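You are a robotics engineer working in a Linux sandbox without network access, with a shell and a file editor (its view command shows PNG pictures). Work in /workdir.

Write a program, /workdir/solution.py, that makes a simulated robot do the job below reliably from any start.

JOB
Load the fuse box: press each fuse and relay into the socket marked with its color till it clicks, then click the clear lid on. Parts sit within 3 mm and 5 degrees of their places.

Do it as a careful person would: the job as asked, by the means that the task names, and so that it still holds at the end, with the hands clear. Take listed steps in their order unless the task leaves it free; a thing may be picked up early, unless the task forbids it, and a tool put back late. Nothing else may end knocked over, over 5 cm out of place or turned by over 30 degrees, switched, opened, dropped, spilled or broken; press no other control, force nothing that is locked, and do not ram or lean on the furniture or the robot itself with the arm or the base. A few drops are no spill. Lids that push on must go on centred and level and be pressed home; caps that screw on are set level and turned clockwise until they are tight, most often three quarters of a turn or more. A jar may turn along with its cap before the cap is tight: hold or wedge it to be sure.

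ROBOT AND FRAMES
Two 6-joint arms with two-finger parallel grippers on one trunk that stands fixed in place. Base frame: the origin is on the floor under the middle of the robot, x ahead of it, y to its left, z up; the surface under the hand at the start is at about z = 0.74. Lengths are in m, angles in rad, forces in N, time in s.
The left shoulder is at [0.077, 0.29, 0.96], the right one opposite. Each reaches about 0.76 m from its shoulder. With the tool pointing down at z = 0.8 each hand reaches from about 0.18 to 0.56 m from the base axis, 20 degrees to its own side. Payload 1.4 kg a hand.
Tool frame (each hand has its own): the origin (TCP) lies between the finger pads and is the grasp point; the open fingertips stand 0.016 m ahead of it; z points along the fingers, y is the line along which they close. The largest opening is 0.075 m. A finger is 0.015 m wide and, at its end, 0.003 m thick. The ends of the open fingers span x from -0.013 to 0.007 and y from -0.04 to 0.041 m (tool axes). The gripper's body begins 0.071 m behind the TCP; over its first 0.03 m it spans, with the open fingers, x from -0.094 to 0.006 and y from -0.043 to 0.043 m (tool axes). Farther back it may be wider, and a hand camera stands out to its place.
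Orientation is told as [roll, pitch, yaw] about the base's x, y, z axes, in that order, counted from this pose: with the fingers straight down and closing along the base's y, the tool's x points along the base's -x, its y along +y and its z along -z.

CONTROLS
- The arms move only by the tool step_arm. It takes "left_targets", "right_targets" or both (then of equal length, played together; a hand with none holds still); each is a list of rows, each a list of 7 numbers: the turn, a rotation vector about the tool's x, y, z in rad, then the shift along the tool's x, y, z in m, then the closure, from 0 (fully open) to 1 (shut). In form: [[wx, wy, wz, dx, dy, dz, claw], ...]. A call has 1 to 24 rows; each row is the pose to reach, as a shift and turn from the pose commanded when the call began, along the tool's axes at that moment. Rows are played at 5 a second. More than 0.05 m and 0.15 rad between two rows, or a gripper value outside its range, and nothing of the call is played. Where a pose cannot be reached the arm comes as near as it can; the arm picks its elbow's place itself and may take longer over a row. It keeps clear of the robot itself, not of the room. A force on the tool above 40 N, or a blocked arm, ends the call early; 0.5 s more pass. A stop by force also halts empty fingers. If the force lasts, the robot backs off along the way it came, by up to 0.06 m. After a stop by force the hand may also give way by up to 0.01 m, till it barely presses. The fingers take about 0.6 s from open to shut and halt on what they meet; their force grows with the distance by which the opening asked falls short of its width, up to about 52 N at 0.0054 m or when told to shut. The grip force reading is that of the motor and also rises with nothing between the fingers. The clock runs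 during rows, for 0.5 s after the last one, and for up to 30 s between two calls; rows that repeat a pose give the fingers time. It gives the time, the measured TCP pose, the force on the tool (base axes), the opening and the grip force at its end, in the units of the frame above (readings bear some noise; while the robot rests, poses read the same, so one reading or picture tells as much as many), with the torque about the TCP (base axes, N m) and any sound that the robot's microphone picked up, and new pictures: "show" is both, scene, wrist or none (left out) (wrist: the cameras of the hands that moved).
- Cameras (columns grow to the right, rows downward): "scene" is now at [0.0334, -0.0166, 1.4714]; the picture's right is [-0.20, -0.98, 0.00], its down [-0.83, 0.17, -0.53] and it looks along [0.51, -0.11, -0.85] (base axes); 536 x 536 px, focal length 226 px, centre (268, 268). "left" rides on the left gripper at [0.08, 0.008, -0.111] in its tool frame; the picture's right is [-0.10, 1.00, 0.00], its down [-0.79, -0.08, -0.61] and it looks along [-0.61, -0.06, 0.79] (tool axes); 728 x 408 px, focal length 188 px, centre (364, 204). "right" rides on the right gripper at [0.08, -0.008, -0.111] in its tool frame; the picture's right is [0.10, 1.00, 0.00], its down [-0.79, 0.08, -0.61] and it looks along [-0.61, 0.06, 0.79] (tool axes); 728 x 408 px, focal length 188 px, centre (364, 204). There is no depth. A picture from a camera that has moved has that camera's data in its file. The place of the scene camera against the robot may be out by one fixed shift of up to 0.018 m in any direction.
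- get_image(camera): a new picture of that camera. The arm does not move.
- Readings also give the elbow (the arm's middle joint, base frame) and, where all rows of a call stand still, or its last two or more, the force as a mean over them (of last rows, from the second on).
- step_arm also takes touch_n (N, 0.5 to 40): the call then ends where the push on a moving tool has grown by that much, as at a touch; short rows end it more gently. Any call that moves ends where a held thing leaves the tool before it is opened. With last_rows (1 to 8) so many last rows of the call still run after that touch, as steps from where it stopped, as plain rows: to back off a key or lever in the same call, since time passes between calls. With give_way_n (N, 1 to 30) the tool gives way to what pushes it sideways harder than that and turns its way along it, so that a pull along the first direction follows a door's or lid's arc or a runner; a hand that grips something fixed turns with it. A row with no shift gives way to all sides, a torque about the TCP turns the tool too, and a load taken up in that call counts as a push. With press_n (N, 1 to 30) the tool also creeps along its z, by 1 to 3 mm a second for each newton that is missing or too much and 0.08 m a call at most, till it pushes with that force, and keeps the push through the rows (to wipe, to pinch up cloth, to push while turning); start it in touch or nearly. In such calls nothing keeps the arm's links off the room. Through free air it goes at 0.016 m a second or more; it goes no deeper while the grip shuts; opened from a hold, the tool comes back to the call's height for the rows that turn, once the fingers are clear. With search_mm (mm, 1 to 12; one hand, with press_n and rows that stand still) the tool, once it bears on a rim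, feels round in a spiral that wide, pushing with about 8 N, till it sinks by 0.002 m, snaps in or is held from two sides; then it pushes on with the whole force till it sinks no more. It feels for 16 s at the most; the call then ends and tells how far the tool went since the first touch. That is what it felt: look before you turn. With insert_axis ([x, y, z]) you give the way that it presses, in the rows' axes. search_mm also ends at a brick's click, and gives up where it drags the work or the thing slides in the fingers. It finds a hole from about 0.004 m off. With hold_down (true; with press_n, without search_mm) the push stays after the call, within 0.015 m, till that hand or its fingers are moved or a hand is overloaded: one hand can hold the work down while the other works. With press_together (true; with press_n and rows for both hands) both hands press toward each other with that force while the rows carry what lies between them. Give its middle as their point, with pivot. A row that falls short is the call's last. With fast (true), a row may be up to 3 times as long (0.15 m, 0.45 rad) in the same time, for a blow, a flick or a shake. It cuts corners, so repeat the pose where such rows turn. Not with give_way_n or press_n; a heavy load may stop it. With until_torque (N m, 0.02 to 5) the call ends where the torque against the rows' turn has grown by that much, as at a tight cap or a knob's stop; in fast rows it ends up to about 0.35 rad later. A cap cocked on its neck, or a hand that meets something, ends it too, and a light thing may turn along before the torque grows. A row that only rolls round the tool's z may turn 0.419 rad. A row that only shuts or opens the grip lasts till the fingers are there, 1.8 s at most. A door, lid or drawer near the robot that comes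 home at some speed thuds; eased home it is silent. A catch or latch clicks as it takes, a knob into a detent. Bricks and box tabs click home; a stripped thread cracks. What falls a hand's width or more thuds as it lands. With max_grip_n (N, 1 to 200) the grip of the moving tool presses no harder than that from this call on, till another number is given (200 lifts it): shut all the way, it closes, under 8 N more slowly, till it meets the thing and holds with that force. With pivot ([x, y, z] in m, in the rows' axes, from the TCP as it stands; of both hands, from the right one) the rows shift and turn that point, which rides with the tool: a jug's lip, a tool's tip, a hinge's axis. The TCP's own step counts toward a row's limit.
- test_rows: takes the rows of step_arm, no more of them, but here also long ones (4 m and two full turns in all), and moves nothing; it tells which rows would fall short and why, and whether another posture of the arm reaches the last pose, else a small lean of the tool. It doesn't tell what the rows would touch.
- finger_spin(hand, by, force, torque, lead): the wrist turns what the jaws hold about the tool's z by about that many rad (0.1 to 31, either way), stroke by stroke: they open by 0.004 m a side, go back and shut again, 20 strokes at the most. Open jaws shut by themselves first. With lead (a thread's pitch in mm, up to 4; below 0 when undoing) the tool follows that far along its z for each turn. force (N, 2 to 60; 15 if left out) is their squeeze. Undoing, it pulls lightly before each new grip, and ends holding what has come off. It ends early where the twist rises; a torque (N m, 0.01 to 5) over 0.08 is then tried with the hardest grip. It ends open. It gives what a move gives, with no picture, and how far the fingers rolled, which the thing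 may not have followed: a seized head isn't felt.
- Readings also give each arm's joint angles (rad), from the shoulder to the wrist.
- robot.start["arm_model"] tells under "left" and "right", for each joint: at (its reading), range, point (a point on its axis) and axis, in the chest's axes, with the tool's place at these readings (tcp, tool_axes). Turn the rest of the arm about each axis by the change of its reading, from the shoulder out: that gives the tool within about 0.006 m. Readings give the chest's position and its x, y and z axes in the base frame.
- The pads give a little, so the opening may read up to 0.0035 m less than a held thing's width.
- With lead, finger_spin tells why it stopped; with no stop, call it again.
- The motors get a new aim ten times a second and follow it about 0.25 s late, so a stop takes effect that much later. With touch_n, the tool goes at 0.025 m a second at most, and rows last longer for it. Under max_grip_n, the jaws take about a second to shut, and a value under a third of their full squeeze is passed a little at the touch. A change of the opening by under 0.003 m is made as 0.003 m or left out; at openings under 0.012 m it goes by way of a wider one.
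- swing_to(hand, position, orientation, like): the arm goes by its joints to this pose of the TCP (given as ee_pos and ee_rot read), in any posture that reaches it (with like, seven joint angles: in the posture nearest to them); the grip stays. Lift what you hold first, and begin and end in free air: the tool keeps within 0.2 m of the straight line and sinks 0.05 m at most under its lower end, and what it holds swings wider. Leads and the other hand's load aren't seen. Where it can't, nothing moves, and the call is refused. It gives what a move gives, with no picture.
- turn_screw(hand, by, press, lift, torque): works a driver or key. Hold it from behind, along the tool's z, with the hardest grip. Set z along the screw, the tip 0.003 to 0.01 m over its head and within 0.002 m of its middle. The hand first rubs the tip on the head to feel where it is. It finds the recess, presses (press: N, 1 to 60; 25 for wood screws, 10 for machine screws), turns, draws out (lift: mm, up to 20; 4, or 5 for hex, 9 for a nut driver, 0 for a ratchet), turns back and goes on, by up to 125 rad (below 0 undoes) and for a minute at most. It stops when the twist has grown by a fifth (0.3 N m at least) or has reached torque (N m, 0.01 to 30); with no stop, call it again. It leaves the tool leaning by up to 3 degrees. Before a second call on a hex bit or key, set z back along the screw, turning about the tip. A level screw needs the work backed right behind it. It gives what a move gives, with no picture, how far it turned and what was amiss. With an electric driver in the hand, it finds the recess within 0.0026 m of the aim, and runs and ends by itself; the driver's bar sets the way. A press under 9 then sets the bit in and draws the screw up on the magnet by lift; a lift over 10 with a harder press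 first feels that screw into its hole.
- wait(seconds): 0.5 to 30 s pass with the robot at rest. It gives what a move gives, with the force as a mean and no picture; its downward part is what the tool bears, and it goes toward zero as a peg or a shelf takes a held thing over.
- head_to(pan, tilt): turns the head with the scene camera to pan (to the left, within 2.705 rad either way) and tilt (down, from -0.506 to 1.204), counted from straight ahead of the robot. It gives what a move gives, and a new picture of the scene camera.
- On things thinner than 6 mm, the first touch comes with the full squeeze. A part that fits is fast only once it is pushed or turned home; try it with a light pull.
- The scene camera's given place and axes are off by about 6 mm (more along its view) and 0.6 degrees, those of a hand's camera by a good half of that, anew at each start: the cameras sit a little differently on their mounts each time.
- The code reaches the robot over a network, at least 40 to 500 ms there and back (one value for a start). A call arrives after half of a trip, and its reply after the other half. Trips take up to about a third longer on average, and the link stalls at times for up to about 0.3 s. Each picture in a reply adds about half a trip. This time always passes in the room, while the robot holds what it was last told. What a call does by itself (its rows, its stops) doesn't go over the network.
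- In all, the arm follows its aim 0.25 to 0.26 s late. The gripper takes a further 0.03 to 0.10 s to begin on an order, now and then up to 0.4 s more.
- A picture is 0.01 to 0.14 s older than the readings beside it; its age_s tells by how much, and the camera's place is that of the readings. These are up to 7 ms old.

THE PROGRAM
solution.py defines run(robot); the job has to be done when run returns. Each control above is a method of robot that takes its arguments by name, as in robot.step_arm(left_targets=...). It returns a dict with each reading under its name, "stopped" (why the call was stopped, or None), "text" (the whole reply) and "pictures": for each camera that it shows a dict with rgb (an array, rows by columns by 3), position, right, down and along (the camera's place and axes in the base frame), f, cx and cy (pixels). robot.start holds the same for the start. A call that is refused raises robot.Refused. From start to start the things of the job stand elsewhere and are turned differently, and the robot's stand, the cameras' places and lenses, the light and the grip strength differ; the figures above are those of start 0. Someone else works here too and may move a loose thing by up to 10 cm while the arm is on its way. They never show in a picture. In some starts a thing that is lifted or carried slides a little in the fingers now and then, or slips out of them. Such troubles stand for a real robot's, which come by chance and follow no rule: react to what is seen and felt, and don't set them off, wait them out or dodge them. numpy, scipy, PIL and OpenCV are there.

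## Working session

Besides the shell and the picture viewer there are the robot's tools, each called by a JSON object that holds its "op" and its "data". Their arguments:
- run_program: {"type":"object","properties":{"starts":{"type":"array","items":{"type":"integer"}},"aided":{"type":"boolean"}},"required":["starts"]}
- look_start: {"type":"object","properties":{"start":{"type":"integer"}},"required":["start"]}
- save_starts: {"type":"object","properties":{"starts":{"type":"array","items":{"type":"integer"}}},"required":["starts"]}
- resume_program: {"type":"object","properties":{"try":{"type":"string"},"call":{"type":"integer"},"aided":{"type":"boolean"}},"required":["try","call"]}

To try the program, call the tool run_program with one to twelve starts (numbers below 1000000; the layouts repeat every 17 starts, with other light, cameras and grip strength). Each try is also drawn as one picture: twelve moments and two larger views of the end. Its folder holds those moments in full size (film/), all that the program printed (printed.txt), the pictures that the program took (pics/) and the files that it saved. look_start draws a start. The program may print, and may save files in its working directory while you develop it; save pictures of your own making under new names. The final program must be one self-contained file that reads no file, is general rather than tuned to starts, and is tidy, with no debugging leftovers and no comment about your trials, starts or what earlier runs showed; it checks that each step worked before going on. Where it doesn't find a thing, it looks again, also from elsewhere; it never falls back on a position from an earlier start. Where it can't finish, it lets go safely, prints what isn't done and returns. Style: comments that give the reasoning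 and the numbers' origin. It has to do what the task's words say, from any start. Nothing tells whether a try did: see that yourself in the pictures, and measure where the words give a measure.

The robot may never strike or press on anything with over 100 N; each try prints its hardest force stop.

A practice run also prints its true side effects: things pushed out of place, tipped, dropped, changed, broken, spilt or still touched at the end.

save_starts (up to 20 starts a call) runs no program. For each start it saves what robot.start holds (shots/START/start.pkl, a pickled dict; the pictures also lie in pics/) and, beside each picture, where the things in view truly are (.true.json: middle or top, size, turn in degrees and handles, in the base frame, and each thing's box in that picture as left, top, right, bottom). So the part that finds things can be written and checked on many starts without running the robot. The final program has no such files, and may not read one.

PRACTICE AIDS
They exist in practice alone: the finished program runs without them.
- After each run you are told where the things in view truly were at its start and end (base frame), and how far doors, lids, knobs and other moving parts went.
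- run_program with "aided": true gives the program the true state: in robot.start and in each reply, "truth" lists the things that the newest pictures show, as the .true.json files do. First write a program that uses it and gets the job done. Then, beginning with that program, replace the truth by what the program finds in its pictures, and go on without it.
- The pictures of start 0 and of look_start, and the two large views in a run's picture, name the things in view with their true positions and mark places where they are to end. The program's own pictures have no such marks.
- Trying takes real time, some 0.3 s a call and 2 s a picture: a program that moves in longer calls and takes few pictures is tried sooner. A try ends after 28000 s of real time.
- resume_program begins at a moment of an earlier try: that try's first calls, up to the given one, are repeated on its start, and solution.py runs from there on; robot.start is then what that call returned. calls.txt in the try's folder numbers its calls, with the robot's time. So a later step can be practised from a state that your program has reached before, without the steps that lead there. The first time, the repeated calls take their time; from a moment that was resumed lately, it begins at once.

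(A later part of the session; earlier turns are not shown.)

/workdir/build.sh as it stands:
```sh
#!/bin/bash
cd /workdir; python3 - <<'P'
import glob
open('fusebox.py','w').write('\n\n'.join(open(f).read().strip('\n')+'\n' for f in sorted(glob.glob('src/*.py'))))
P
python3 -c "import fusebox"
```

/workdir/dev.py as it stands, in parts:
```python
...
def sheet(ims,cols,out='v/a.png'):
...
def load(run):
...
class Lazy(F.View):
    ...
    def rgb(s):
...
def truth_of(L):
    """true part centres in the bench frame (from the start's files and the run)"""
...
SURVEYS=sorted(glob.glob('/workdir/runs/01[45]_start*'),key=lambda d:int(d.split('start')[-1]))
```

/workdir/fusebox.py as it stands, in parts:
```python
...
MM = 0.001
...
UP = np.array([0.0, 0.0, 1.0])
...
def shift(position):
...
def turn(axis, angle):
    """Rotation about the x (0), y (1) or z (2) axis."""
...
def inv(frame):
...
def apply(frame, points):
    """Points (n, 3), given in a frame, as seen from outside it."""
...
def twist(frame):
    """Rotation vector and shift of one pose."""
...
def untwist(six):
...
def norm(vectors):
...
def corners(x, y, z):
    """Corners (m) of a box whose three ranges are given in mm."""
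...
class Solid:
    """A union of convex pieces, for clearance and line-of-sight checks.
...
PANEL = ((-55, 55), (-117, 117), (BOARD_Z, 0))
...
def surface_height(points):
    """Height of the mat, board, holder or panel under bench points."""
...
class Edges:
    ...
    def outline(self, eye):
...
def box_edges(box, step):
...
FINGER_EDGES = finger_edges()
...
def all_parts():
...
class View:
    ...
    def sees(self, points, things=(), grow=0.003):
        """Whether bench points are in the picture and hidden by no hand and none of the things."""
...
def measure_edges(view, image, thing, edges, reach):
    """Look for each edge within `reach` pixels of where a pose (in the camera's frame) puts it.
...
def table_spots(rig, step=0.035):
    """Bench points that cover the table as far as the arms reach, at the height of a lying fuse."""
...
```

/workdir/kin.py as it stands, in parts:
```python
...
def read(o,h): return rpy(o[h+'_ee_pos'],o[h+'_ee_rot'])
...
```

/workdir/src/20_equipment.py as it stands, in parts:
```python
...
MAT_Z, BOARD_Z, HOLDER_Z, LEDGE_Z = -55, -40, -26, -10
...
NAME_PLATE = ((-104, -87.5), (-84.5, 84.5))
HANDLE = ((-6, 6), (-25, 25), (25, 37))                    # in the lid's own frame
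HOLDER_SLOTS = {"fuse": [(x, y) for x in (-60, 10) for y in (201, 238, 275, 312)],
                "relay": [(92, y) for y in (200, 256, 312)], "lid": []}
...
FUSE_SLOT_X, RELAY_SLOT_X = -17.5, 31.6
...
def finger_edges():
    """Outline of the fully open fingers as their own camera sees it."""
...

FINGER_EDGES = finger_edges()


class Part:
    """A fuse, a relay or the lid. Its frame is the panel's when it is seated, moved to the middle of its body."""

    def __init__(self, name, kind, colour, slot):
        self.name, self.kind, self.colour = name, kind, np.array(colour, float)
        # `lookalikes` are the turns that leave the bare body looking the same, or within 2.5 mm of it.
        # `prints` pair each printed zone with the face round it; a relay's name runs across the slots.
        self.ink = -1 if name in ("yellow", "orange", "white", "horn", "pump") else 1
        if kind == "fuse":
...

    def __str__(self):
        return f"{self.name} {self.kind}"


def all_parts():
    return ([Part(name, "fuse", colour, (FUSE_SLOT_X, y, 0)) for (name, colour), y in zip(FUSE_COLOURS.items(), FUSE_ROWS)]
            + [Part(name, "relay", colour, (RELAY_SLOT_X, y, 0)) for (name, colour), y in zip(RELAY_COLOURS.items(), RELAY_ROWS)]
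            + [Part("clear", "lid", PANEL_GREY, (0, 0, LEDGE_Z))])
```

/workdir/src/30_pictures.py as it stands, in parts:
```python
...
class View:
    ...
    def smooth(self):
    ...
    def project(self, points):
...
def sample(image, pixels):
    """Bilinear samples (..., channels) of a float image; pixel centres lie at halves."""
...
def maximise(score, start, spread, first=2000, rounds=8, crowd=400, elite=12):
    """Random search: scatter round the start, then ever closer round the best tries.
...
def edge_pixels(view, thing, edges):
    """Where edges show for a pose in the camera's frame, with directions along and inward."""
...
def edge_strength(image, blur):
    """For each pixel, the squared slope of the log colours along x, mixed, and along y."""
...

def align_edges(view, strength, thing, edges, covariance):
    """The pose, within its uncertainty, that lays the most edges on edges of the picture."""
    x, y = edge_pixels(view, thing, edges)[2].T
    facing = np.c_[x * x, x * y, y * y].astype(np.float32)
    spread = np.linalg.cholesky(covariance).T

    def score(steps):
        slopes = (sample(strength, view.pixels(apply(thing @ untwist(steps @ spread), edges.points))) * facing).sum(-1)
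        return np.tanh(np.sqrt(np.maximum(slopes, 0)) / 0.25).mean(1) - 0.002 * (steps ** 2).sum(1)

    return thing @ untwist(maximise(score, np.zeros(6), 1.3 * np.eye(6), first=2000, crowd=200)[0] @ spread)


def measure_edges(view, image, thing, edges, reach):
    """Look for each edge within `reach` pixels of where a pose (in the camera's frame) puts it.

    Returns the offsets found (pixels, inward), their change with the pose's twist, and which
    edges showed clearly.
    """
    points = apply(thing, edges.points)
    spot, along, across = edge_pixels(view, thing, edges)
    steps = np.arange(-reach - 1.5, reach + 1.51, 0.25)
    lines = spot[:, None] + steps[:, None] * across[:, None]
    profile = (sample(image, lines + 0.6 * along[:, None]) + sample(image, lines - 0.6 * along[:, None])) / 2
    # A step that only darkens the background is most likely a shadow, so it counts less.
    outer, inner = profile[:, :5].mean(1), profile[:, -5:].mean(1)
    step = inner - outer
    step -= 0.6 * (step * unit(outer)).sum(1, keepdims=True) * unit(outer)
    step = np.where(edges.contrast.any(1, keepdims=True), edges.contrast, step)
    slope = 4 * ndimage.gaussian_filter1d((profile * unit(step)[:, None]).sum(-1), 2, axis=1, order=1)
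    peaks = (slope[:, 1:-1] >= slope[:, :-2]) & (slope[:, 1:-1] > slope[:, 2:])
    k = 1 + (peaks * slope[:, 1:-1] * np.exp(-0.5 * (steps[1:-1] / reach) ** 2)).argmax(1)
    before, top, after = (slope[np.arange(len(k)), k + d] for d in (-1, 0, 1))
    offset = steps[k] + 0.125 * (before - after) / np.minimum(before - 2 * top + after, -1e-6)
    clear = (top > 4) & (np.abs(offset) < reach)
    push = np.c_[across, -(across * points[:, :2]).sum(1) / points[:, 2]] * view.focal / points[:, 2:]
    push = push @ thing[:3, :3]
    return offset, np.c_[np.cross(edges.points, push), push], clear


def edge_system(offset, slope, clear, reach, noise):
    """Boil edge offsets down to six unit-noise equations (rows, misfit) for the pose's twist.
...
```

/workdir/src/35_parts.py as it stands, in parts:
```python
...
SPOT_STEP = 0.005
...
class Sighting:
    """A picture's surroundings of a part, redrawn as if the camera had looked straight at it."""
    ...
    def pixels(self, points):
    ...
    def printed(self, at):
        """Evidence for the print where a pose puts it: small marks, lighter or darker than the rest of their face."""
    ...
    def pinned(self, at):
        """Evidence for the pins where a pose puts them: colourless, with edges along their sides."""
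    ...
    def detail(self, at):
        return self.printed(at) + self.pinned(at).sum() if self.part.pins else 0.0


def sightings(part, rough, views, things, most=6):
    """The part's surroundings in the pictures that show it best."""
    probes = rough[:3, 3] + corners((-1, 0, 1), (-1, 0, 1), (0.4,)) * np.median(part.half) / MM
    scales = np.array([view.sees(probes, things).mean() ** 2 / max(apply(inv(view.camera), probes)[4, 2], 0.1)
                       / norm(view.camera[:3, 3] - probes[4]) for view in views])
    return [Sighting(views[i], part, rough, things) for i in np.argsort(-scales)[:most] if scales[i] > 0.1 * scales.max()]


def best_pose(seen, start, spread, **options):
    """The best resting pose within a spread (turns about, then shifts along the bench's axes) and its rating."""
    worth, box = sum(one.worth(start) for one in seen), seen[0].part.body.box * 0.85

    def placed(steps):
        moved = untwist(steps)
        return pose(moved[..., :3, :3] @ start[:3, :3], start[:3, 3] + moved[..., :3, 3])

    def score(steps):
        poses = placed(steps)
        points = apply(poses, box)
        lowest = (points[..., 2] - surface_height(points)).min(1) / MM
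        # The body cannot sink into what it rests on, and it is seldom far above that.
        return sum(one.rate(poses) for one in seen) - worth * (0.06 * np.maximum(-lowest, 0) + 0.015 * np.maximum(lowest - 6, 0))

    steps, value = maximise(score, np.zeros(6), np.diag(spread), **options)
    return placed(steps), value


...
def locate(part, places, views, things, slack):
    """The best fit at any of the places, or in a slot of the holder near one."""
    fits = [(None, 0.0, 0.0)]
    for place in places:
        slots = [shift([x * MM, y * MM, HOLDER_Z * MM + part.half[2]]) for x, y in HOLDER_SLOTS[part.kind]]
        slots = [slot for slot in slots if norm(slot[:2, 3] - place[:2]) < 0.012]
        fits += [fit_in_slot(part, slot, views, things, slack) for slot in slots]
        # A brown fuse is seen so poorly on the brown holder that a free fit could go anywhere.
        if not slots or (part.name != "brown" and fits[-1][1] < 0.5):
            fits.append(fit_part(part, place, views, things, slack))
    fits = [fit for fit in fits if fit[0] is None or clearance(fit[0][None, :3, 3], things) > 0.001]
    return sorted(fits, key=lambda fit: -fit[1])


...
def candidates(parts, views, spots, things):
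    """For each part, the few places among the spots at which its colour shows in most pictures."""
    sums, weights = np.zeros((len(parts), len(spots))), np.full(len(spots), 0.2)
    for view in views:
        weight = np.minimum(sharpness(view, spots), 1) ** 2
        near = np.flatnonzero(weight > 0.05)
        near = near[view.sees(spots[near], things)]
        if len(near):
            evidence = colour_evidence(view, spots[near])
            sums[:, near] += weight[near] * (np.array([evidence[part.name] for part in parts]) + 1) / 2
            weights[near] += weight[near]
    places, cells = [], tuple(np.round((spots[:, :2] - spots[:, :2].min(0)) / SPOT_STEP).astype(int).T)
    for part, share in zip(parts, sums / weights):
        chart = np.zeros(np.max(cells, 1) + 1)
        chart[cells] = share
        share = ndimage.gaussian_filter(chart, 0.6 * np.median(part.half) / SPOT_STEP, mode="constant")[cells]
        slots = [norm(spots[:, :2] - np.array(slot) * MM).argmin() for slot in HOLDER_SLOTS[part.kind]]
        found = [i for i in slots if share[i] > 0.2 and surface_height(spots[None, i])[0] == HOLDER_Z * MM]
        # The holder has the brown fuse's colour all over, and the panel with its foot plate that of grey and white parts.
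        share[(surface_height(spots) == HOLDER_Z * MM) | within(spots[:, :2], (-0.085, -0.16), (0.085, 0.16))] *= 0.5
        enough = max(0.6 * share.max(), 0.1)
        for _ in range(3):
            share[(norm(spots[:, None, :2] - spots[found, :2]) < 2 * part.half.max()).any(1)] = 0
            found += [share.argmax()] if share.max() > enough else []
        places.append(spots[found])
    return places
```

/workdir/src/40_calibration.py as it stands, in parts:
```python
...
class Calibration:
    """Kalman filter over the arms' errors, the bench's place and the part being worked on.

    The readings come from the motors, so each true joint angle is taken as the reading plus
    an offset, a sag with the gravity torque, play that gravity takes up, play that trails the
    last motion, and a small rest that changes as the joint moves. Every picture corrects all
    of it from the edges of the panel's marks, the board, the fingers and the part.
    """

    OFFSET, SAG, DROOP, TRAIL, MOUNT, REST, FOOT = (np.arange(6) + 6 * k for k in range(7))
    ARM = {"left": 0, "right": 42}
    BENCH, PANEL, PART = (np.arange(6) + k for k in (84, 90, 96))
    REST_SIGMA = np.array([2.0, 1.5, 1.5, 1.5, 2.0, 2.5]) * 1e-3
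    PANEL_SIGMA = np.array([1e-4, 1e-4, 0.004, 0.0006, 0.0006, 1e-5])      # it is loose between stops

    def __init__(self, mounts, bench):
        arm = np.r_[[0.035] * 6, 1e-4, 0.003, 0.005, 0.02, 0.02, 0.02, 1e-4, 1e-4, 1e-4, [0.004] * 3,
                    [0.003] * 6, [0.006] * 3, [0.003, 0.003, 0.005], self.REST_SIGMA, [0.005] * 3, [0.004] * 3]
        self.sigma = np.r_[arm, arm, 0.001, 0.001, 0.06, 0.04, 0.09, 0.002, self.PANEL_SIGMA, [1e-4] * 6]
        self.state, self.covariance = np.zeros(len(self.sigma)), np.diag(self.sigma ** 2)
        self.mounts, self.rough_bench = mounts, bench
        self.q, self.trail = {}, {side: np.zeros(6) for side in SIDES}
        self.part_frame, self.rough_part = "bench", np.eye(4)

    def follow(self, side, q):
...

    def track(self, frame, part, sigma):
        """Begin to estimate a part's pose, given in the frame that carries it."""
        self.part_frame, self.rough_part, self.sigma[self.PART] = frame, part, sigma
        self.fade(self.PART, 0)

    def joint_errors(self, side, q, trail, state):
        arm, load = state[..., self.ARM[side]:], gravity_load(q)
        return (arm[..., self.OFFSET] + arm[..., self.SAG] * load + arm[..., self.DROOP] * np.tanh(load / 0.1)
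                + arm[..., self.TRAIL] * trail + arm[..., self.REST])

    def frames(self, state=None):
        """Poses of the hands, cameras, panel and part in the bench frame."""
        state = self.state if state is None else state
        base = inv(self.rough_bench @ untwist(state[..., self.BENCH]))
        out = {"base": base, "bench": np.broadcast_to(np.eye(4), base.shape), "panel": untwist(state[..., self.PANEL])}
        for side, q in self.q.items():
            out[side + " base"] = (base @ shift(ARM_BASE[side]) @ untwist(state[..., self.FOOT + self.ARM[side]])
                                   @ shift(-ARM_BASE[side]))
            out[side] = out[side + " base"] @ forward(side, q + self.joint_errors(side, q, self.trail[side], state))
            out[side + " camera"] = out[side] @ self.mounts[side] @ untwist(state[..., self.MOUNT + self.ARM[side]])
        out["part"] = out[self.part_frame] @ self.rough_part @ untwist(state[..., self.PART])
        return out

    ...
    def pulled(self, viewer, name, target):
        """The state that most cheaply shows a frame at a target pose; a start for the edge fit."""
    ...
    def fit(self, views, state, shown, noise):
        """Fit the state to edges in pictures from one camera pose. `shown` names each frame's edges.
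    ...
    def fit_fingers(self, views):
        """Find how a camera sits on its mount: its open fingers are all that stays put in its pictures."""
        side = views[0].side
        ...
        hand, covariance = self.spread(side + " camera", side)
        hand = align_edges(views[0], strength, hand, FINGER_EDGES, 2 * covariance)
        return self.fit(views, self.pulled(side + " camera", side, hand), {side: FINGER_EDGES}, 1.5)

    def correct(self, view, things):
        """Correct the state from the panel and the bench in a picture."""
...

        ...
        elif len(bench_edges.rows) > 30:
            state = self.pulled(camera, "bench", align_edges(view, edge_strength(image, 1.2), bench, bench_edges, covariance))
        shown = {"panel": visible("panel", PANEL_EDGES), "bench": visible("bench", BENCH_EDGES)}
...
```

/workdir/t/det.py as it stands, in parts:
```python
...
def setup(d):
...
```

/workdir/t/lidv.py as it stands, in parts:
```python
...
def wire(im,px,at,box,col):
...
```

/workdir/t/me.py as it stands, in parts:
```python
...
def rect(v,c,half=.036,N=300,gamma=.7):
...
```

View /workdir/v/a.png

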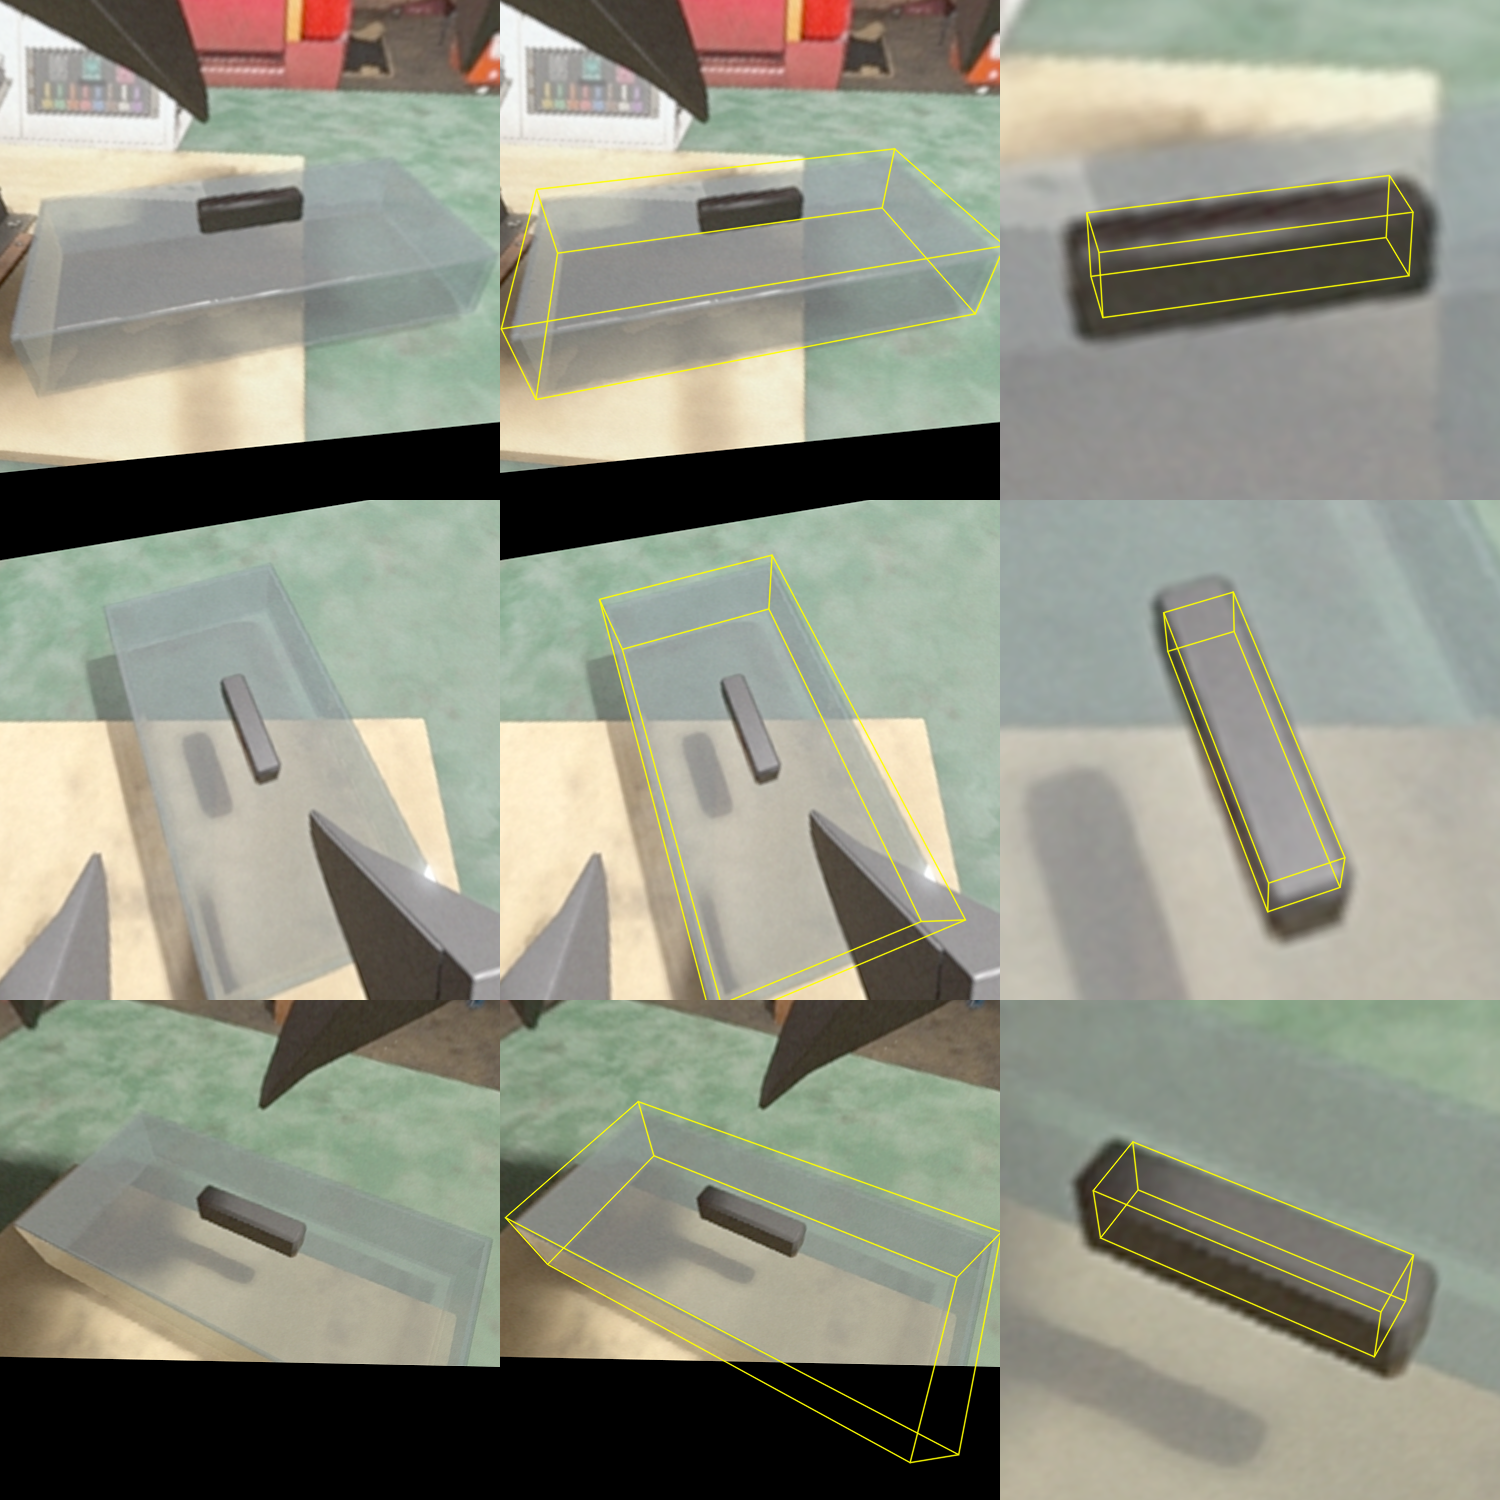

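```bash
cd /workdir; cat > t/lidd.py <<'E'
from dev import *
from t.lidv import wire,rect
data=[]
for d in sorted(glob.glob('runs/016_start*')):
    L=load(d);T=truth_of(L);t=T['clear lid']
    if t['tilt']: continue
    at=F.shift(t['c']-[0,0,.031])@F.turn(2,np.radians(t['yaw']-90))
    for i in L['rig']['close']['clear']: data.append([L['views'][i],at.copy()])
def model(D):
    return F.box_edges(((-D[0],D[0]),(-D[1],D[1]),(0,D[2])),6),F.box_edges(((-D[3],D[3]),(-D[4],D[4]),(D[2],D[5])),2.5)
D=np.array([59,121,46,7,29,62.])
for it,reach in enumerate((4,3,3,2,2,2,1.5,1.5,1.5)):
    A=[];b=[]
    for k,(v,at) in enumerate(data):
        im=v.rgb.astype(np.float32);eye=(F.inv(at)@v.camera)[:3,3]
        for j,e in enumerate(model(D)):
            e=e.outline(eye);e=e[v.sees(F.apply(at,e.points))]
            if not len(e.rows): continue
            off,sl,cl=F.measure_edges(v,im,F.inv(v.camera)@at,e,reach)
            J=np.zeros((len(off),8+6*len(data)));J[:,8+6*k:14+6*k]=sl;p=e.points*1e3;push=sl[:,3:]*1e-3
            J[:,3*j]=push[:,0]*np.sign(p[:,0])*(abs(abs(p[:,0])-D[3*j])<1e-3);J[:,3*j+1]=push[:,1]*np.sign(p[:,1])*(abs(abs(p[:,1])-D[3*j+1])<1e-3)
            J[:,2]=push[:,2]*(abs(p[:,2]-D[2])<1e-3);J[:,5]=push[:,2]*(abs(p[:,2]-D[5])<1e-3);J[:,6+j]=1
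            w=cl/(1+(off/(.4*reach))**2);A.append(J*w[:,None]);b.append(off*w)
    A=np.vstack(A);b=np.concatenate(b)
    P=np.diag(np.r_[100,100,.01,.01,.01,100,3,3,np.tile([60,60,30,200,200,200],len(data))])
    x=np.linalg.lstsq(np.vstack([A,P]),np.r_[b,np.zeros(len(P))],rcond=None)[0];D=D+x[:6]
    for k,e in enumerate(data): e[1]=e[1]@F.untwist(x[8+6*k:14+6*k])
    print(D.round(2).tolist(),x[6:8].round(2).tolist(),b.std())
ims=[]
for v,at in data[:6]:
    im,px=rect(v,at[:3,3]+[0,0,.02],.15,400);wire(im,px,at,F.corners((-D[0],D[0]),(-D[1],D[1]),(0,D[2])),(255,255,0));ims+=[im]
    im,px=rect(v,at[:3,3]+[0,0,.055],.04,400);wire(im,px,at,F.corners((-D[3],D[3]),(-D[4],D[4]),(D[2],D[5])),(255,255,0));ims+=[im]
sheet(ims,4)
E
./py t/lidd.py
```

```text
[59.0, 121.0, 45.93, 6.61, 29.38, 62.0] [0.51, 0.23] 0.4424213071618649
[59.0, 121.0, 46.12, 6.58, 29.42, 62.0] [0.55, 0.16] 0.2791844008171606
[59.0, 121.0, 46.2, 6.56, 29.44, 62.0] [0.53, 0.14] 0.2790103497092246
[59.0, 121.0, 46.46, 6.57, 29.47, 62.0] [0.5, 0.09] 0.20232297938953206
[59.0, 121.0, 46.61, 6.56, 29.48, 62.0] [0.49, 0.07] 0.20338096764684208
[59.0, 121.0, 46.7, 6.55, 29.47, 62.0] [0.47, 0.05] 0.20795784484487814
[59.0, 121.0, 46.87, 6.55, 29.46, 62.0] [0.41, 0.03] 0.16580751232551624
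[59.0, 121.0, 46.96, 6.54, 29.44, 62.0] [0.39, 0.01] 0.16764880063318205
[59.0, 121.0, 47.01, 6.54, 29.41, 62.0] [0.37, 0.0] 0.17092517769530144
```

```bash
cd /workdir; cp -r src src_bak_018; cat t/det.py | head -40; cat t/cl.py | head -30; python3 - <<'E'
import re
p='/workdir/src/20_equipment.py';s=open(p).read()
s=s.replace('''HANDLE = ((-6, 6), (-25, 25), (25, 37))                    # in the lid's own frame
''','''HANDLE, COVER = ((-7, 7), (-30, 30), (-8, 8)), ((-59, 59), (-121, 121), (-54, -8))        # of the lid, in its own frame
''')
a=s.index('class Part:');b=s.index('    def __str__(self):')
s=s[:a]+'''HANDLE_EDGES, COVER_EDGES = box_edges(HANDLE, 3), box_edges(COVER, 8)


class Part:
    """A fuse, a relay or the lid. Its frame is the panel's when it is seated, moved to the middle of its body.

    The body is what the fingers take, so for the lid it is the handle; the cover hangs under it like a pin.
    """

    def __init__(self, name, kind, colour, slot):
        self.name, self.kind, self.colour = name, kind, np.array(colour, float)
        # `lookalikes` are the turns that leave the bare body looking the same, or within 2.5 mm of it.
        # `prints` pair each printed zone with the face round it; a relay's name runs across the slots.
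        self.ink = -1 if name in ("yellow", "orange", "white", "horn", "pump") else 1
        if kind == "fuse":
            half, length, self.lookalikes = np.array([14.6, 4.45, 10.8]), 12.5, turn(0, [0, np.pi])
            pins = [((x - 4, x + 4), (-0.5, 0.5)) for x in (-8.15, 8.15)]
            self.prints = [(corners((-7, 7), (y,), (-4.5, 4.5)), corners((-12.5, 12.5), (y,), (-8.5, 8.5))) for y in (-4.45, 4.45)]
            self.prints.append((corners((-4.5, 4.5), (-2.5, 2.5), (half[2],)), corners((-12.5, 12.5), (-2.5, 2.5), (half[2],))))
        elif kind == "relay":
            half, length = np.array([14.0, 14.0, 12.75]), 11.5
            tips = np.vstack([turn(0, np.arange(4) * np.pi / 2), turn(1, [-np.pi / 2, np.pi / 2])])
            self.lookalikes = np.vstack([tips, tips @ turn(2, np.pi / 2)])
            pins = [((x - 3.15, x + 3.15), (y - 0.5, y + 0.5)) for x in (-8, 8) for y in (-8, 8)]
            self.prints = [(corners((-2.5, 2.5), (-10, 10), (half[2],)), corners((-10, 10), (-10, 10), (half[2],)))]
        else:
            half, length, pins = np.array(HANDLE)[:, 1], np.ptp(COVER[2]), [COVER[:2]]
        box, step, self.rounding = corners(*np.c_[-half, half]), half.max() / 2.4, (1 if kind == "fuse" else 2) * MM
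        self.pins = [corners(x, y, (-half[2] - length, -half[2])) for x, y in pins]
        self.half, self.body = half * MM, Solid(box, step=step)
        self.solid = Solid(box, *self.pins, step=[step] + [13] * len(pins))
        self.span = (self.body if kind == "lid" else self.solid).points       # what the fingers can shut on
        self.tip = np.array([[0, 0, -half[2] - length]]) * MM
        self.depth = (-LEDGE_Z if kind == "lid" else length) * MM             # how far the tip goes under the panel's top
        self.socket = shift(np.array([*slot, 0]) * MM - self.tip[0] - self.depth * UP)       # seated, in the panel's frame
        self.pose = None                                              # in the bench frame, or in the hand that holds it
        self.seated, self.fit, self.decoys = False, 0.0, []           # how clearly it last showed; where it turned out not to be

'''+s[b:]
s=s.replace('(FUSE_SLOT_X, y, 0))','(FUSE_SLOT_X, y))').replace('(RELAY_SLOT_X, y, 0))','(RELAY_SLOT_X, y))').replace('PANEL_GREY, (0, 0, LEDGE_Z))','PANEL_GREY, (0, 0))')
s=s.replace("FINGER_EDGES = finger_edges()\n\n\nHANDLE_EDGES","FINGER_EDGES = finger_edges()\nHANDLE_EDGES")
open(p,'w').write(s)
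E
grep -n "pin_length\|\.edges\|\.colour\b\|\"lid\"" src/*.py hooks.py t/*.py | cut -c1-170
```

```text
from dev import *
import time
class Rg: pass
def setup(d):
    L=load(d);V=L['views'];rig=Rg();rig.frames=V[-1].frames
    for s in F.SIDES:
        vs=[v for v in V if v.side==s]
        for v in vs: v.cast=np.zeros(2)
        c=F.colour_cast(vs,F.table_spots(rig))
        for v in vs: v.cast=c
    return L,V,rig,truth_of(L)
def overlay(s,at,part,z=1.4):
    im=cv2.resize(np.clip(s.rgb*(.5+.5*s.seen[...,None])*1.2,0,255).astype(np.uint8),None,fx=z,fy=z,interpolation=cv2.INTER_CUBIC)
    for b,col in [(part.body.box,(255,255,255))]+[(p,(255,255,0)) for p in part.pins+[z for z,f in part.prints[:1]]]:
        cv2.polylines(im,[cv2.convexHull((16*(s.pixels(F.apply(at,b))*z-.5)).astype(np.int32))],True,col,1,cv2.LINE_AA,4)
    return im
if __name__=='__main__':
  ims=[]
  for d in SURVEYS:
    n=int(d.split('start')[-1])
    if len(sys.argv)>1 and str(n) not in sys.argv[1:]: continue
    L,V,rig,T=setup(d);t0=time.time();parts=F.all_parts()[::-1];fixed=[(np.eye(4),F.FIXTURES),(np.eye(4),F.LEAFLET)]
    spots=F.table_spots(rig,.005);C=F.candidates(parts[:1],V,spots,[]);t1=time.time();out=[];parts.sort(key=lambda p:p.name in('white','brown'))
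    for i,p in enumerate(parts):
        if i==1: C+=F.candidates(parts[1:],V,spots,[(parts[0].pose,parts[0].body)])
        places=C[i]
        things=fixed+[(q.pose,q.body) for q in parts if q.pose is not None]
        R=F.locate(p,places,V,things,1.5)
        if R[0][0] is None: out.append('%s NONE'%p.name);continue
        p.pose,q,m=R[0];t=T.get(str(p))
        e=F.apply(p.pose,np.array([[0,0,-p.pin_length/2e3+.006*(p.kind=='lid')]]))[0]-t['c'] if t else np.zeros(3)
        q2=max([r[1] for r in R[1:] if r[0] is None or F.norm(r[0][:3,3]-p.pose[:3,3])>.025]+[0])
        if F.norm(e)>.014 or q<.4 or q2>.6*q: out.append('%s %d q%.2f/%.2f m%d e%.0f%s'%(p.name[:3],len(R),q,q2,min(m,999),F.norm(e)*1e3,'***' if F.norm(e)>.014 else ''))
        if F.norm(e)>.014:
            at=p.pose if F.norm(e)<.03 else F.shift(t['c'])
            ims+=([overlay(s,p.pose,p) for s in F.sightings(p,at,V,things)]+[np.zeros((134,134,3),np.uint8)]*7)[:5]
            cv2.putText(ims[-5],'%d %s %s'%(n,p.name[:3],(e*1e3).round().astype(int)),(0,12),0,.38,(0,255,255),1)
    print(n,'%.0f %.0fs'%(t1-t0,time.time()-t1),' | '.join(out),flush=True)
  if ims: sheet(ims[:90],10,'v/d%s.png'%sys.argv[1])
from det import *
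ims=[];E=[]
for d in sorted(glob.glob('runs/016_start*')):
    n=d.split('start')[-1]
    if n not in sys.argv[2:]: continue
    L=load(d);V=L['views'];T=truth_of(L);R=L['rig'];P=F.all_parts();out=[]
    for v in V: v.cast=[u for u in V if u.side==v.side][-1].cast
    for p in P: p.pose=R['poses'][p.name]
    for p in P:
        things=[(np.eye(4),F.FIXTURES),(np.eye(4),F.LEAFLET)]+[(q.pose,q.solid) for q in P if q is not p]
        vs=[V[i] for i in R['close'][p.name]][:int(sys.argv[1])]
        at,q,m=F.locate(p,[p.pose[:3,3]],vs,things,.7)[0];t=T[str(p)]
        if at is None: out.append(p.name+' NONE');continue
        e=(F.apply(at,np.array([[0,0,-p.pin_length/2e3+.006*(p.kind=='lid')]]))[0]-t['c'])*1e3
        tilt=np.degrees(np.arccos(np.clip(at[2,2],-1,1)))-t['tilt'];bad=F.norm(e)>3.2 or abs(tilt)>6
        out.append('%s q%.2f m%d e%.0f t%d%s'%(p.name[:3],q,min(m,999),F.norm(e),tilt,'***'*int(bad)))
        if bad or m<100:
            ims+=([overlay(s,at,p) for s in F.sightings(p,at,vs,things)]+[np.zeros((134,134,3),np.uint8) for _ in range(3)])[:3]
            cv2.putText(ims[-3],'%s %s %s m%d'%(n,p.name[:3],e.round().astype(int),m),(0,12),0,.33,(0,255,255),1)
    print(n,' | '.join(out),flush=True)
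if ims: sheet(ims[:90],9,'v/d%s.png'%sys.argv[2])
src/20_equipment.py:13:                "relay": [(92, y) for y in (200, 256, 312)], "lid": []}
src/20_equipment.py:138:        self.name, self.kind, self.colour = name, kind, np.array(colour, float)
src/20_equipment.py:159:        self.span = (self.body if kind == "lid" else self.solid).points       # what the fingers can shut on
src/20_equipment.py:161:        self.depth = (-LEDGE_Z if kind == "lid" else length) * MM             # how far the tip goes under the panel's top
src/20_equipment.py:173:            + [Part("clear", "lid", PANEL_GREY, (0, 0))])
src/35_parts.py:88:        ahead, distance, step = unit(centre - self.eye), norm(centre - self.eye), (4.5 if part.kind == "lid" else 0.8) * MM
src/35_parts.py:247:    rests = {"fuse": [turn(0, np.pi / 2), turn(0, np.pi), turn(1, np.pi / 2)], "relay": [turn(0, np.pi / 2)], "lid": [np.eye(4)]}
src/60_survey.py:77:    for group in ([part for part in parts if part.kind == "lid"], [part for part in parts if part.kind != "lid"]):
src/80_steps.py:178:    pins, aside = part.pin_length * MM, (0, 0)
src/90_job.py:61:    parts = sorted((part for part in rig.loose if part.kind != "lid"), key=lambda part: part.socket[1, 3])
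hooks.py:46:    c=F.apply(at,np.array([[0,0,-p.pin_length/2e3+.006*(p.kind=='lid')]]))[0]
t/cl.py:14:        e=(F.apply(at,np.array([[0,0,-p.pin_length/2e3+.006*(p.kind=='lid')]]))[0]-t['c'])*1e3
t/det.py:31:        e=F.apply(p.pose,np.array([[0,0,-p.pin_length/2e3+.006*(p.kind=='lid')]]))[0]-t['c'] if t else np.zeros(3)
t/ev.py:12:                ims.append((np.tanh(np.sqrt(s.edges[...,0]+s.edges[...,2])/.2)[...,None]*[255,255,255]).astype(np.uint8))
t/mev.py:14:        def er(at): return np.r_[(F.apply(at,np.array([[0,0,-p.pin_length/2e3]]))[0]-t['c'])*1e3,np.degrees(np.arccos(min(1,at[2,2])))-t['tilt']]
t/plan.py:14:            p.pose[:2,3]=c[:2]+p.pose[:2,2]*p.pin_length/2e3
```

```bash
cd /workdir; python3 - <<'E'
p='/workdir/src/30_pictures.py';s=open(p).read()
a=s.index('def align_edges(');b=s.index('def measure_edges(')
s=s[:a]+'''def align_edges(shown, covariance):
    """The change of a thing's pose, within its uncertainty, that lays the most edges on edges of the pictures.

    `shown` lists (view, edge strength, the thing's pose in that camera's frame, edges).
    """
    spread, facings = np.linalg.cholesky(covariance).T, []
    for view, _, thing, edges in shown:
        x, y = edge_pixels(view, thing, edges)[2].T
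        facings.append(np.c_[x * x, x * y, y * y].astype(np.float32))

    def score(steps):
        changes = untwist(steps @ spread)
        slopes = np.hstack([(sample(strength, view.pixels(apply(thing @ changes, edges.points))) * facing).sum(-1)
                            for (view, strength, thing, edges), facing in zip(shown, facings)])
        return np.tanh(np.sqrt(np.maximum(slopes, 0)) / 0.25).mean(1) - 0.002 * (steps ** 2).sum(1)

    return untwist(maximise(score, np.zeros(6), 1.3 * np.eye(6), first=2000, crowd=200)[0] @ spread)


'''+s[b:]
open(p,'w').write(s)
p='/workdir/src/40_calibration.py';s=open(p).read()
s=s.replace("hand = align_edges(views[0], strength, hand, FINGER_EDGES, 2 * covariance)","hand = hand @ align_edges([(views[0], strength, hand, FINGER_EDGES)], 2 * covariance)")
s=s.replace('''self.pulled(camera, "bench", align_edges(view, edge_strength(image, 1.2), bench, bench_edges, covariance))''','''self.pulled(camera, "bench", bench @ align_edges([(view, edge_strength(image, 1.2), bench, bench_edges)], covariance))''')
# the part is no longer in the filter
s=s.replace("Kalman filter over the arms' errors, the bench's place and the part being worked on.","Kalman filter over the arms' errors and the places of the bench and the panel.")
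s=s.replace("the panel's marks, the board, the fingers and the part.","the panel's marks, the board and the fingers.")
s=s.replace("BENCH, PANEL, PART = (np.arange(6) + k for k in (84, 90, 96))","BENCH, PANEL = np.arange(6) + 84, np.arange(6) + 90")
s=s.replace(", self.PANEL_SIGMA, [1e-4] * 6]",", self.PANEL_SIGMA]")
s=s.replace('''        self.part_frame, self.rough_part = "bench", np.eye(4)\n''','')
a=s.index('    def track(');b=s.index('    def joint_errors(');s=s[:a]+s[b:]
s=s.replace('''        out["part"] = out[self.part_frame] @ self.rough_part @ untwist(state[..., self.PART])\n''','')
s=s.replace("Poses of the hands, cameras, panel and part in the bench frame.","Poses of the hands, the cameras and the panel in the bench frame.")
open(p,'w').write(s)
p='/workdir/src/35_parts.py';s=open(p).read()
a=s.index('def sightings(');b=s.index('def best_pose(')
s=s[:a]+'''def best_views(place, size, views, things, most=6):
    """The pictures that show best what lies within some distance of a place."""
    probes = place + corners((-1, 0, 1), (-1, 0, 1), (0.4,)) * size / MM
    scales = np.array([view.sees(probes, things).mean() ** 2 / max(apply(inv(view.camera), probes)[4, 2], 0.1)
                       / norm(view.camera[:3, 3] - probes[4]) for view in views])
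    return [views[i] for i in np.argsort(-scales)[:most] if scales[i] > 0.1 * scales.max()]


def sightings(part, rough, views, things):
    return [Sighting(view, part, rough, things) for view in best_views(rough[:3, 3], np.median(part.half), views, things)]


'''+s[b:]
s=s.replace('(4.5 if part.kind == "lid" else 0.8) * MM','0.8 * MM').replace(', "lid": [np.eye(4)]}','}').replace("self.printed(at) + self.pinned(at).sum() if self.part.pins else 0.0","self.printed(at) + self.pinned(at).sum()")
s=s.replace('''    fits = [(None, 0.0, 0.0)]
    for place in places:
''','''    fits = [(None, 0.0, 0.0)]
    if part.kind == "lid":
        return sorted(fits + [find_lid(place, views, things) for place in places], key=lambda fit: -fit[1])
    for place in places:
''')
s=s.replace("share = ndimage.gaussian_filter(chart, 0.6 * np.median(part.half) / SPOT_STEP","share = ndimage.gaussian_filter(chart, 0.3 * np.median(part.solid.high - part.solid.low if part.kind == \"lid\" else 2 * part.half) / SPOT_STEP")
s=s.replace("< 2 * part.half.max()).any(1)] = 0","< 2 * part.solid.high[:2].max()).any(1)] = 0")
open(p,'w').write(s)
E
cat > src/37_lid.py <<'E'
# ---------------------------------------------------------------- finding the lid

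def fit_lid(start, spread, views, things):
    """The lid's pose that fits the edges in pictures, and the share of its edges that show there.

    The rows of `spread` are the standard twists by which the start may be off, in the lid's own frame.
    """
    images = [view.rgb.astype(np.float32) for view in views]

    def outlines(at):
        for view, image in zip(views, images):
            thing = inv(view.camera) @ at
            for edges in (HANDLE_EDGES, COVER_EDGES):
                edges = edges.outline(inv(thing)[:3, 3])
                edges = edges[view.sees(apply(at, edges.points), things)]
                if len(edges.rows) > 5:
                    yield view, image, thing, edges

    at, covariance = start, spread.T @ spread
    for blur, scale in ((2.5, 1), (1.2, 0.1)):
        # The cover only tints what is behind it, so its edges are about half as strong as others.
        shown = [(view, 4 * edge_strength(image, blur), thing, edges) for view, image, thing, edges in outlines(at)]
        if not shown:
            return start, 0.0
        at = at @ align_edges(shown, scale * covariance)
    prior = np.linalg.inv(spread).T
    for reach in (3.0, 2.5, 2.0, 1.5, 1.5):
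        rows, misfit, found = [prior], [-prior @ twist(inv(start) @ at)], [[False]]
        for view, image, thing, edges in outlines(at):
            offset, slope, clear = measure_edges(view, image, thing, edges, reach)
            for column, more in zip((rows, misfit, found), (*edge_system(offset, slope, clear, reach, 1.0), clear & (np.abs(offset) < 1.2))):
                column.append(more)
        at = at @ untwist(np.linalg.lstsq(np.vstack(rows), np.concatenate(misfit), rcond=None)[0])
    return at, np.concatenate(found).mean()


def find_lid(place, views, things):
    """As `fit_part`, for the lid. Its handle is a bar that is darker than what lies round it, which gives the start."""
    middle = np.array([*place[:2], surface_height(place[None])[0] + 0.058])
    views, darks = best_views(middle, 0.04, views, things), []
    if not views:
        return None, 0.0, 0.0
    for view in views:
        bright, width = np.log(view.smooth.mean(2) + 12), int(0.045 * view.focal / norm(view.camera[:3, 3] - middle))
        darks.append(cv2.GaussianBlur(np.minimum(ndimage.grey_closing(bright, width) - bright, 0.7), (0, 0), width / 12))
    probes, signs = corners((0,), (-44, -24, -16, -8, 0, 8, 16, 24, 44), (0,)), np.array([-1.5] + [1] * 7 + [-1.5])

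    def placed(steps):
        return shift(middle + steps[..., :3]) @ turn(2, steps[..., 3]) @ turn(0, steps[..., 4])

    def darkness(steps):
        values = np.array([sample(dark, view.project(apply(placed(steps), probes)))[..., 0] @ signs for view, dark in zip(views, darks)])
        return values.mean(0) + values.min(0) / 2 - 0.05 * (steps[:, 4] / 0.1) ** 2

    start = placed(maximise(darkness, np.zeros(5), np.diag([0.03, 0.03, 0.014, 2, 0.08]), first=20000, rounds=10)[0])
    return *fit_lid(start, np.diag([0.06, 0.08, 0.05, 0.002, 0.003, 0.003]), views, things), np.inf
E
./build.sh; cat > t/lidf.py <<'E'
from det import *
from lidv import wire,rect
lid=F.all_parts()[-1];fixed=[(np.eye(4),F.FIXTURES),(np.eye(4),F.LEAFLET)];ims=[]
def report(tag,R,t,V,t0):
    at,q,_=R[0]
    if at is None: print(tag,'NONE');return
    e=(F.apply(at,np.array([[0,0,-.023]]))[0]-t['c'])*1e3;yaw=(np.degrees(np.arctan2(at[1,1],at[0,1]))-t['yaw']+90)%180-90
    tilt=np.degrees(np.arccos(at[2,2]));print(tag,'q',[round(r[1],2) for r in R[:-1]],e,'yaw %.1f tilt %.1f/%d  %.1fs'%(yaw,tilt,t['tilt'],time.time()-t0),flush=True)
    if F.norm(e)>4 or abs(yaw)>2 or abs(tilt-t['tilt'])>2:
        for v in (F.best_views(at[:3,3],.04,V,fixed)*3)[:3]:
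            im,px=rect(v,at[:3,3]-[0,0,.02],.16,260);wire(im,px,at,lid.pins[0],(255,255,0));wire(im,px,at,lid.body.box,(255,0,0));cv2.putText(im,tag,(2,14),0,.5,(255,0,0),1);ims.append(im)
if sys.argv[1]=='s':
  for d in SURVEYS:
    L,V,rig,T=setup(d);t0=time.time()
    C=F.candidates([lid],V,F.table_spots(rig,.005),[])[0]
    report(d.split('start')[-1]+' c%s'%((C[0]-T['clear lid']['c'])[:2]*1e3).round(),F.locate(lid,C,V,fixed,1.5),T['clear lid'],V,t0)
else:
  for d in sorted(glob.glob('runs/016_start*')):
    L=load(d);T=truth_of(L);t=T['clear lid']
    for n in (2,3):
      V=[L['views'][i] for i in L['rig']['close']['clear']][:n];t0=time.time()
      report(d.split('start')[-1],F.locate(lid,[t['c']+[.005,.005,0]],V,fixed,1.5),t,V,t0)
if ims: sheet(ims[:24],6,'v/%s.png'%sys.argv[1])
E
(PYTHONPATH=t ./py t/lidf.py s > /tmp/a.txt 2>&1 &  PYTHONPATH=t ./py t/lidf.py c; wait; cat /tmp/a.txt)
```

```text
Traceback (most recent call last):
  File "/workdir/t/lidf.py", line 1, in <module>
    from det import *
  File "/workdir/t/det.py", line 1, in <module>
    from dev import *
  File "/workdir/dev.py", line 2, in <module>
    import fusebox as F,numpy as np,cv2,pickle
  File "/workdir/fusebox.py", line 5, in <module>
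    import cv2
ModuleNotFoundError: No module named 'cv2'Traceback (most recent call last):
  File "/workdir/t/lidf.py", line 1, in <module>
    from det import *
  File "/workdir/t/det.py", line 1, in <module>
    from dev import *
  File "/workdir/dev.py", line 2, in <module>
    import fusebox as F,numpy as np,cv2,pickle
  File "/workdir/fusebox.py", line 5, in <module>
    import cv2
ModuleNotFoundError: No module named 'cv2'
```

```bash
cd /workdir; (./py t/lidf.py s > /tmp/a.txt 2>&1 &  ./py t/lidf.py c; wait; cat /tmp/a.txt)
```

```text
17 q [np.float64(0.83)] [ 0.4 -1.2 -2.4] yaw -0.1 tilt 0.2/0  0.4s
17 q [np.float64(0.75)] [ 0.3 -0.7 -1.6] yaw 0.0 tilt 0.2/0  0.6s
19 q [np.float64(0.6)] [ 1.3 -1.1 -0.6] yaw -0.3 tilt 6.2/6  0.4s
19 q [np.float64(0.58)] [ 0.8 -1.  -0.3] yaw -0.2 tilt 6.0/6  0.6s
21 q [np.float64(0.89)] [ 0.4 -1.  -2. ] yaw -0.0 tilt 0.1/0  0.4s
21 q [np.float64(0.8)] [ 0.4 -0.5 -2.2] yaw -0.0 tilt 0.6/0  0.6s
25 q [np.float64(0.37)] [-1.   4.2 54.7] yaw 3.9 tilt 6.8/9  0.4s
25 q [np.float64(0.83)] [ 0.7 -0.6 -1.8] yaw 0.3 tilt 8.2/9  0.7s
30 q [np.float64(0.81)] [ 0.6 -0.6 -2.5] yaw -0.0 tilt 0.1/0  0.4s
30 q [np.float64(0.78)] [ 0.7 -0.5 -2.3] yaw 0.0 tilt 0.2/0  0.7s
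33 q [np.float64(0.88)] [ 0.5 -1.4 -2.2] yaw 0.1 tilt 5.5/6  0.5s
33 q [np.float64(0.85)] [ 0.4 -0.9 -2.1] yaw -0.1 tilt 5.4/6  0.7s
0 c[-6. 31.] q [np.float64(0.9)] [ 0.7 -0.7 -1.6] yaw 0.2 tilt 0.4/0  1.7s
1 c[-1. 33.] q [np.float64(0.89)] [ 0.6 -0.6 -2. ] yaw -0.2 tilt 0.4/0  1.6s
2 c[36. 38.] q [np.float64(0.82)] [ 0.5 -0.6 -1.5] yaw -0.2 tilt 6.3/6  1.7s
3 c[8. 4.] q [np.float64(0.83)] [ 0.7 -0.4 -1.8] yaw -0.5 tilt 0.7/0  1.4s
4 c[46. 16.] q [np.float64(0.82)] [ 0.9 -1.4 -2.9] yaw 0.5 tilt 2.2/0  1.6s
5 c[-5. 31.] q [np.float64(0.89)] [ 0.4 -0.7 -0.9] yaw 0.5 tilt 6.4/6  1.6s
6 c[-25.  10.] q [np.float64(0.8)] [ 0.9 -0.4 -1.3] yaw -0.3 tilt 0.3/0  1.7s
7 c[28. 37.] q [np.float64(0.86)] [ 1.  -0.6 -1.4] yaw -0.0 tilt 1.6/0  1.6s
8 c[-35.  15.] q [np.float64(0.87)] [ 0.3 -0.7 -1.7] yaw 0.2 tilt 8.7/9  1.5s
9 c[23. 20.] q [np.float64(0.86)] [ 0.3 -0.5 -2.2] yaw -0.5 tilt 0.6/0  1.6s
10 c[16. 29.] q [np.float64(0.91)] [ 0.9 -0.5 -2.4] yaw 0.2 tilt 1.0/0  1.5s
11 c[38. 27.] q [np.float64(0.87)] [ 0.8 -0.7 -1.2] yaw -0.5 tilt 1.6/0  1.6s
12 c[-60.  16.] q [np.float64(0.85)] [ 0.2 -0.1 -0.7] yaw -0.3 tilt 9.1/9  1.7s
13 c[-38.  -8.] q [np.float64(0.8)] [ 0.6 -1.  -2.2] yaw 0.2 tilt 0.4/0  1.6s
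14 c[13. 23.] q [np.float64(0.89)] [ 0.5 -0.6 -1.9] yaw -0.1 tilt 0.4/0  1.6s
15 c[14. 43.] q [np.float64(0.89)] [ 0.8 -0.5 -1.6] yaw -0.3 tilt 1.1/0  1.6s
```

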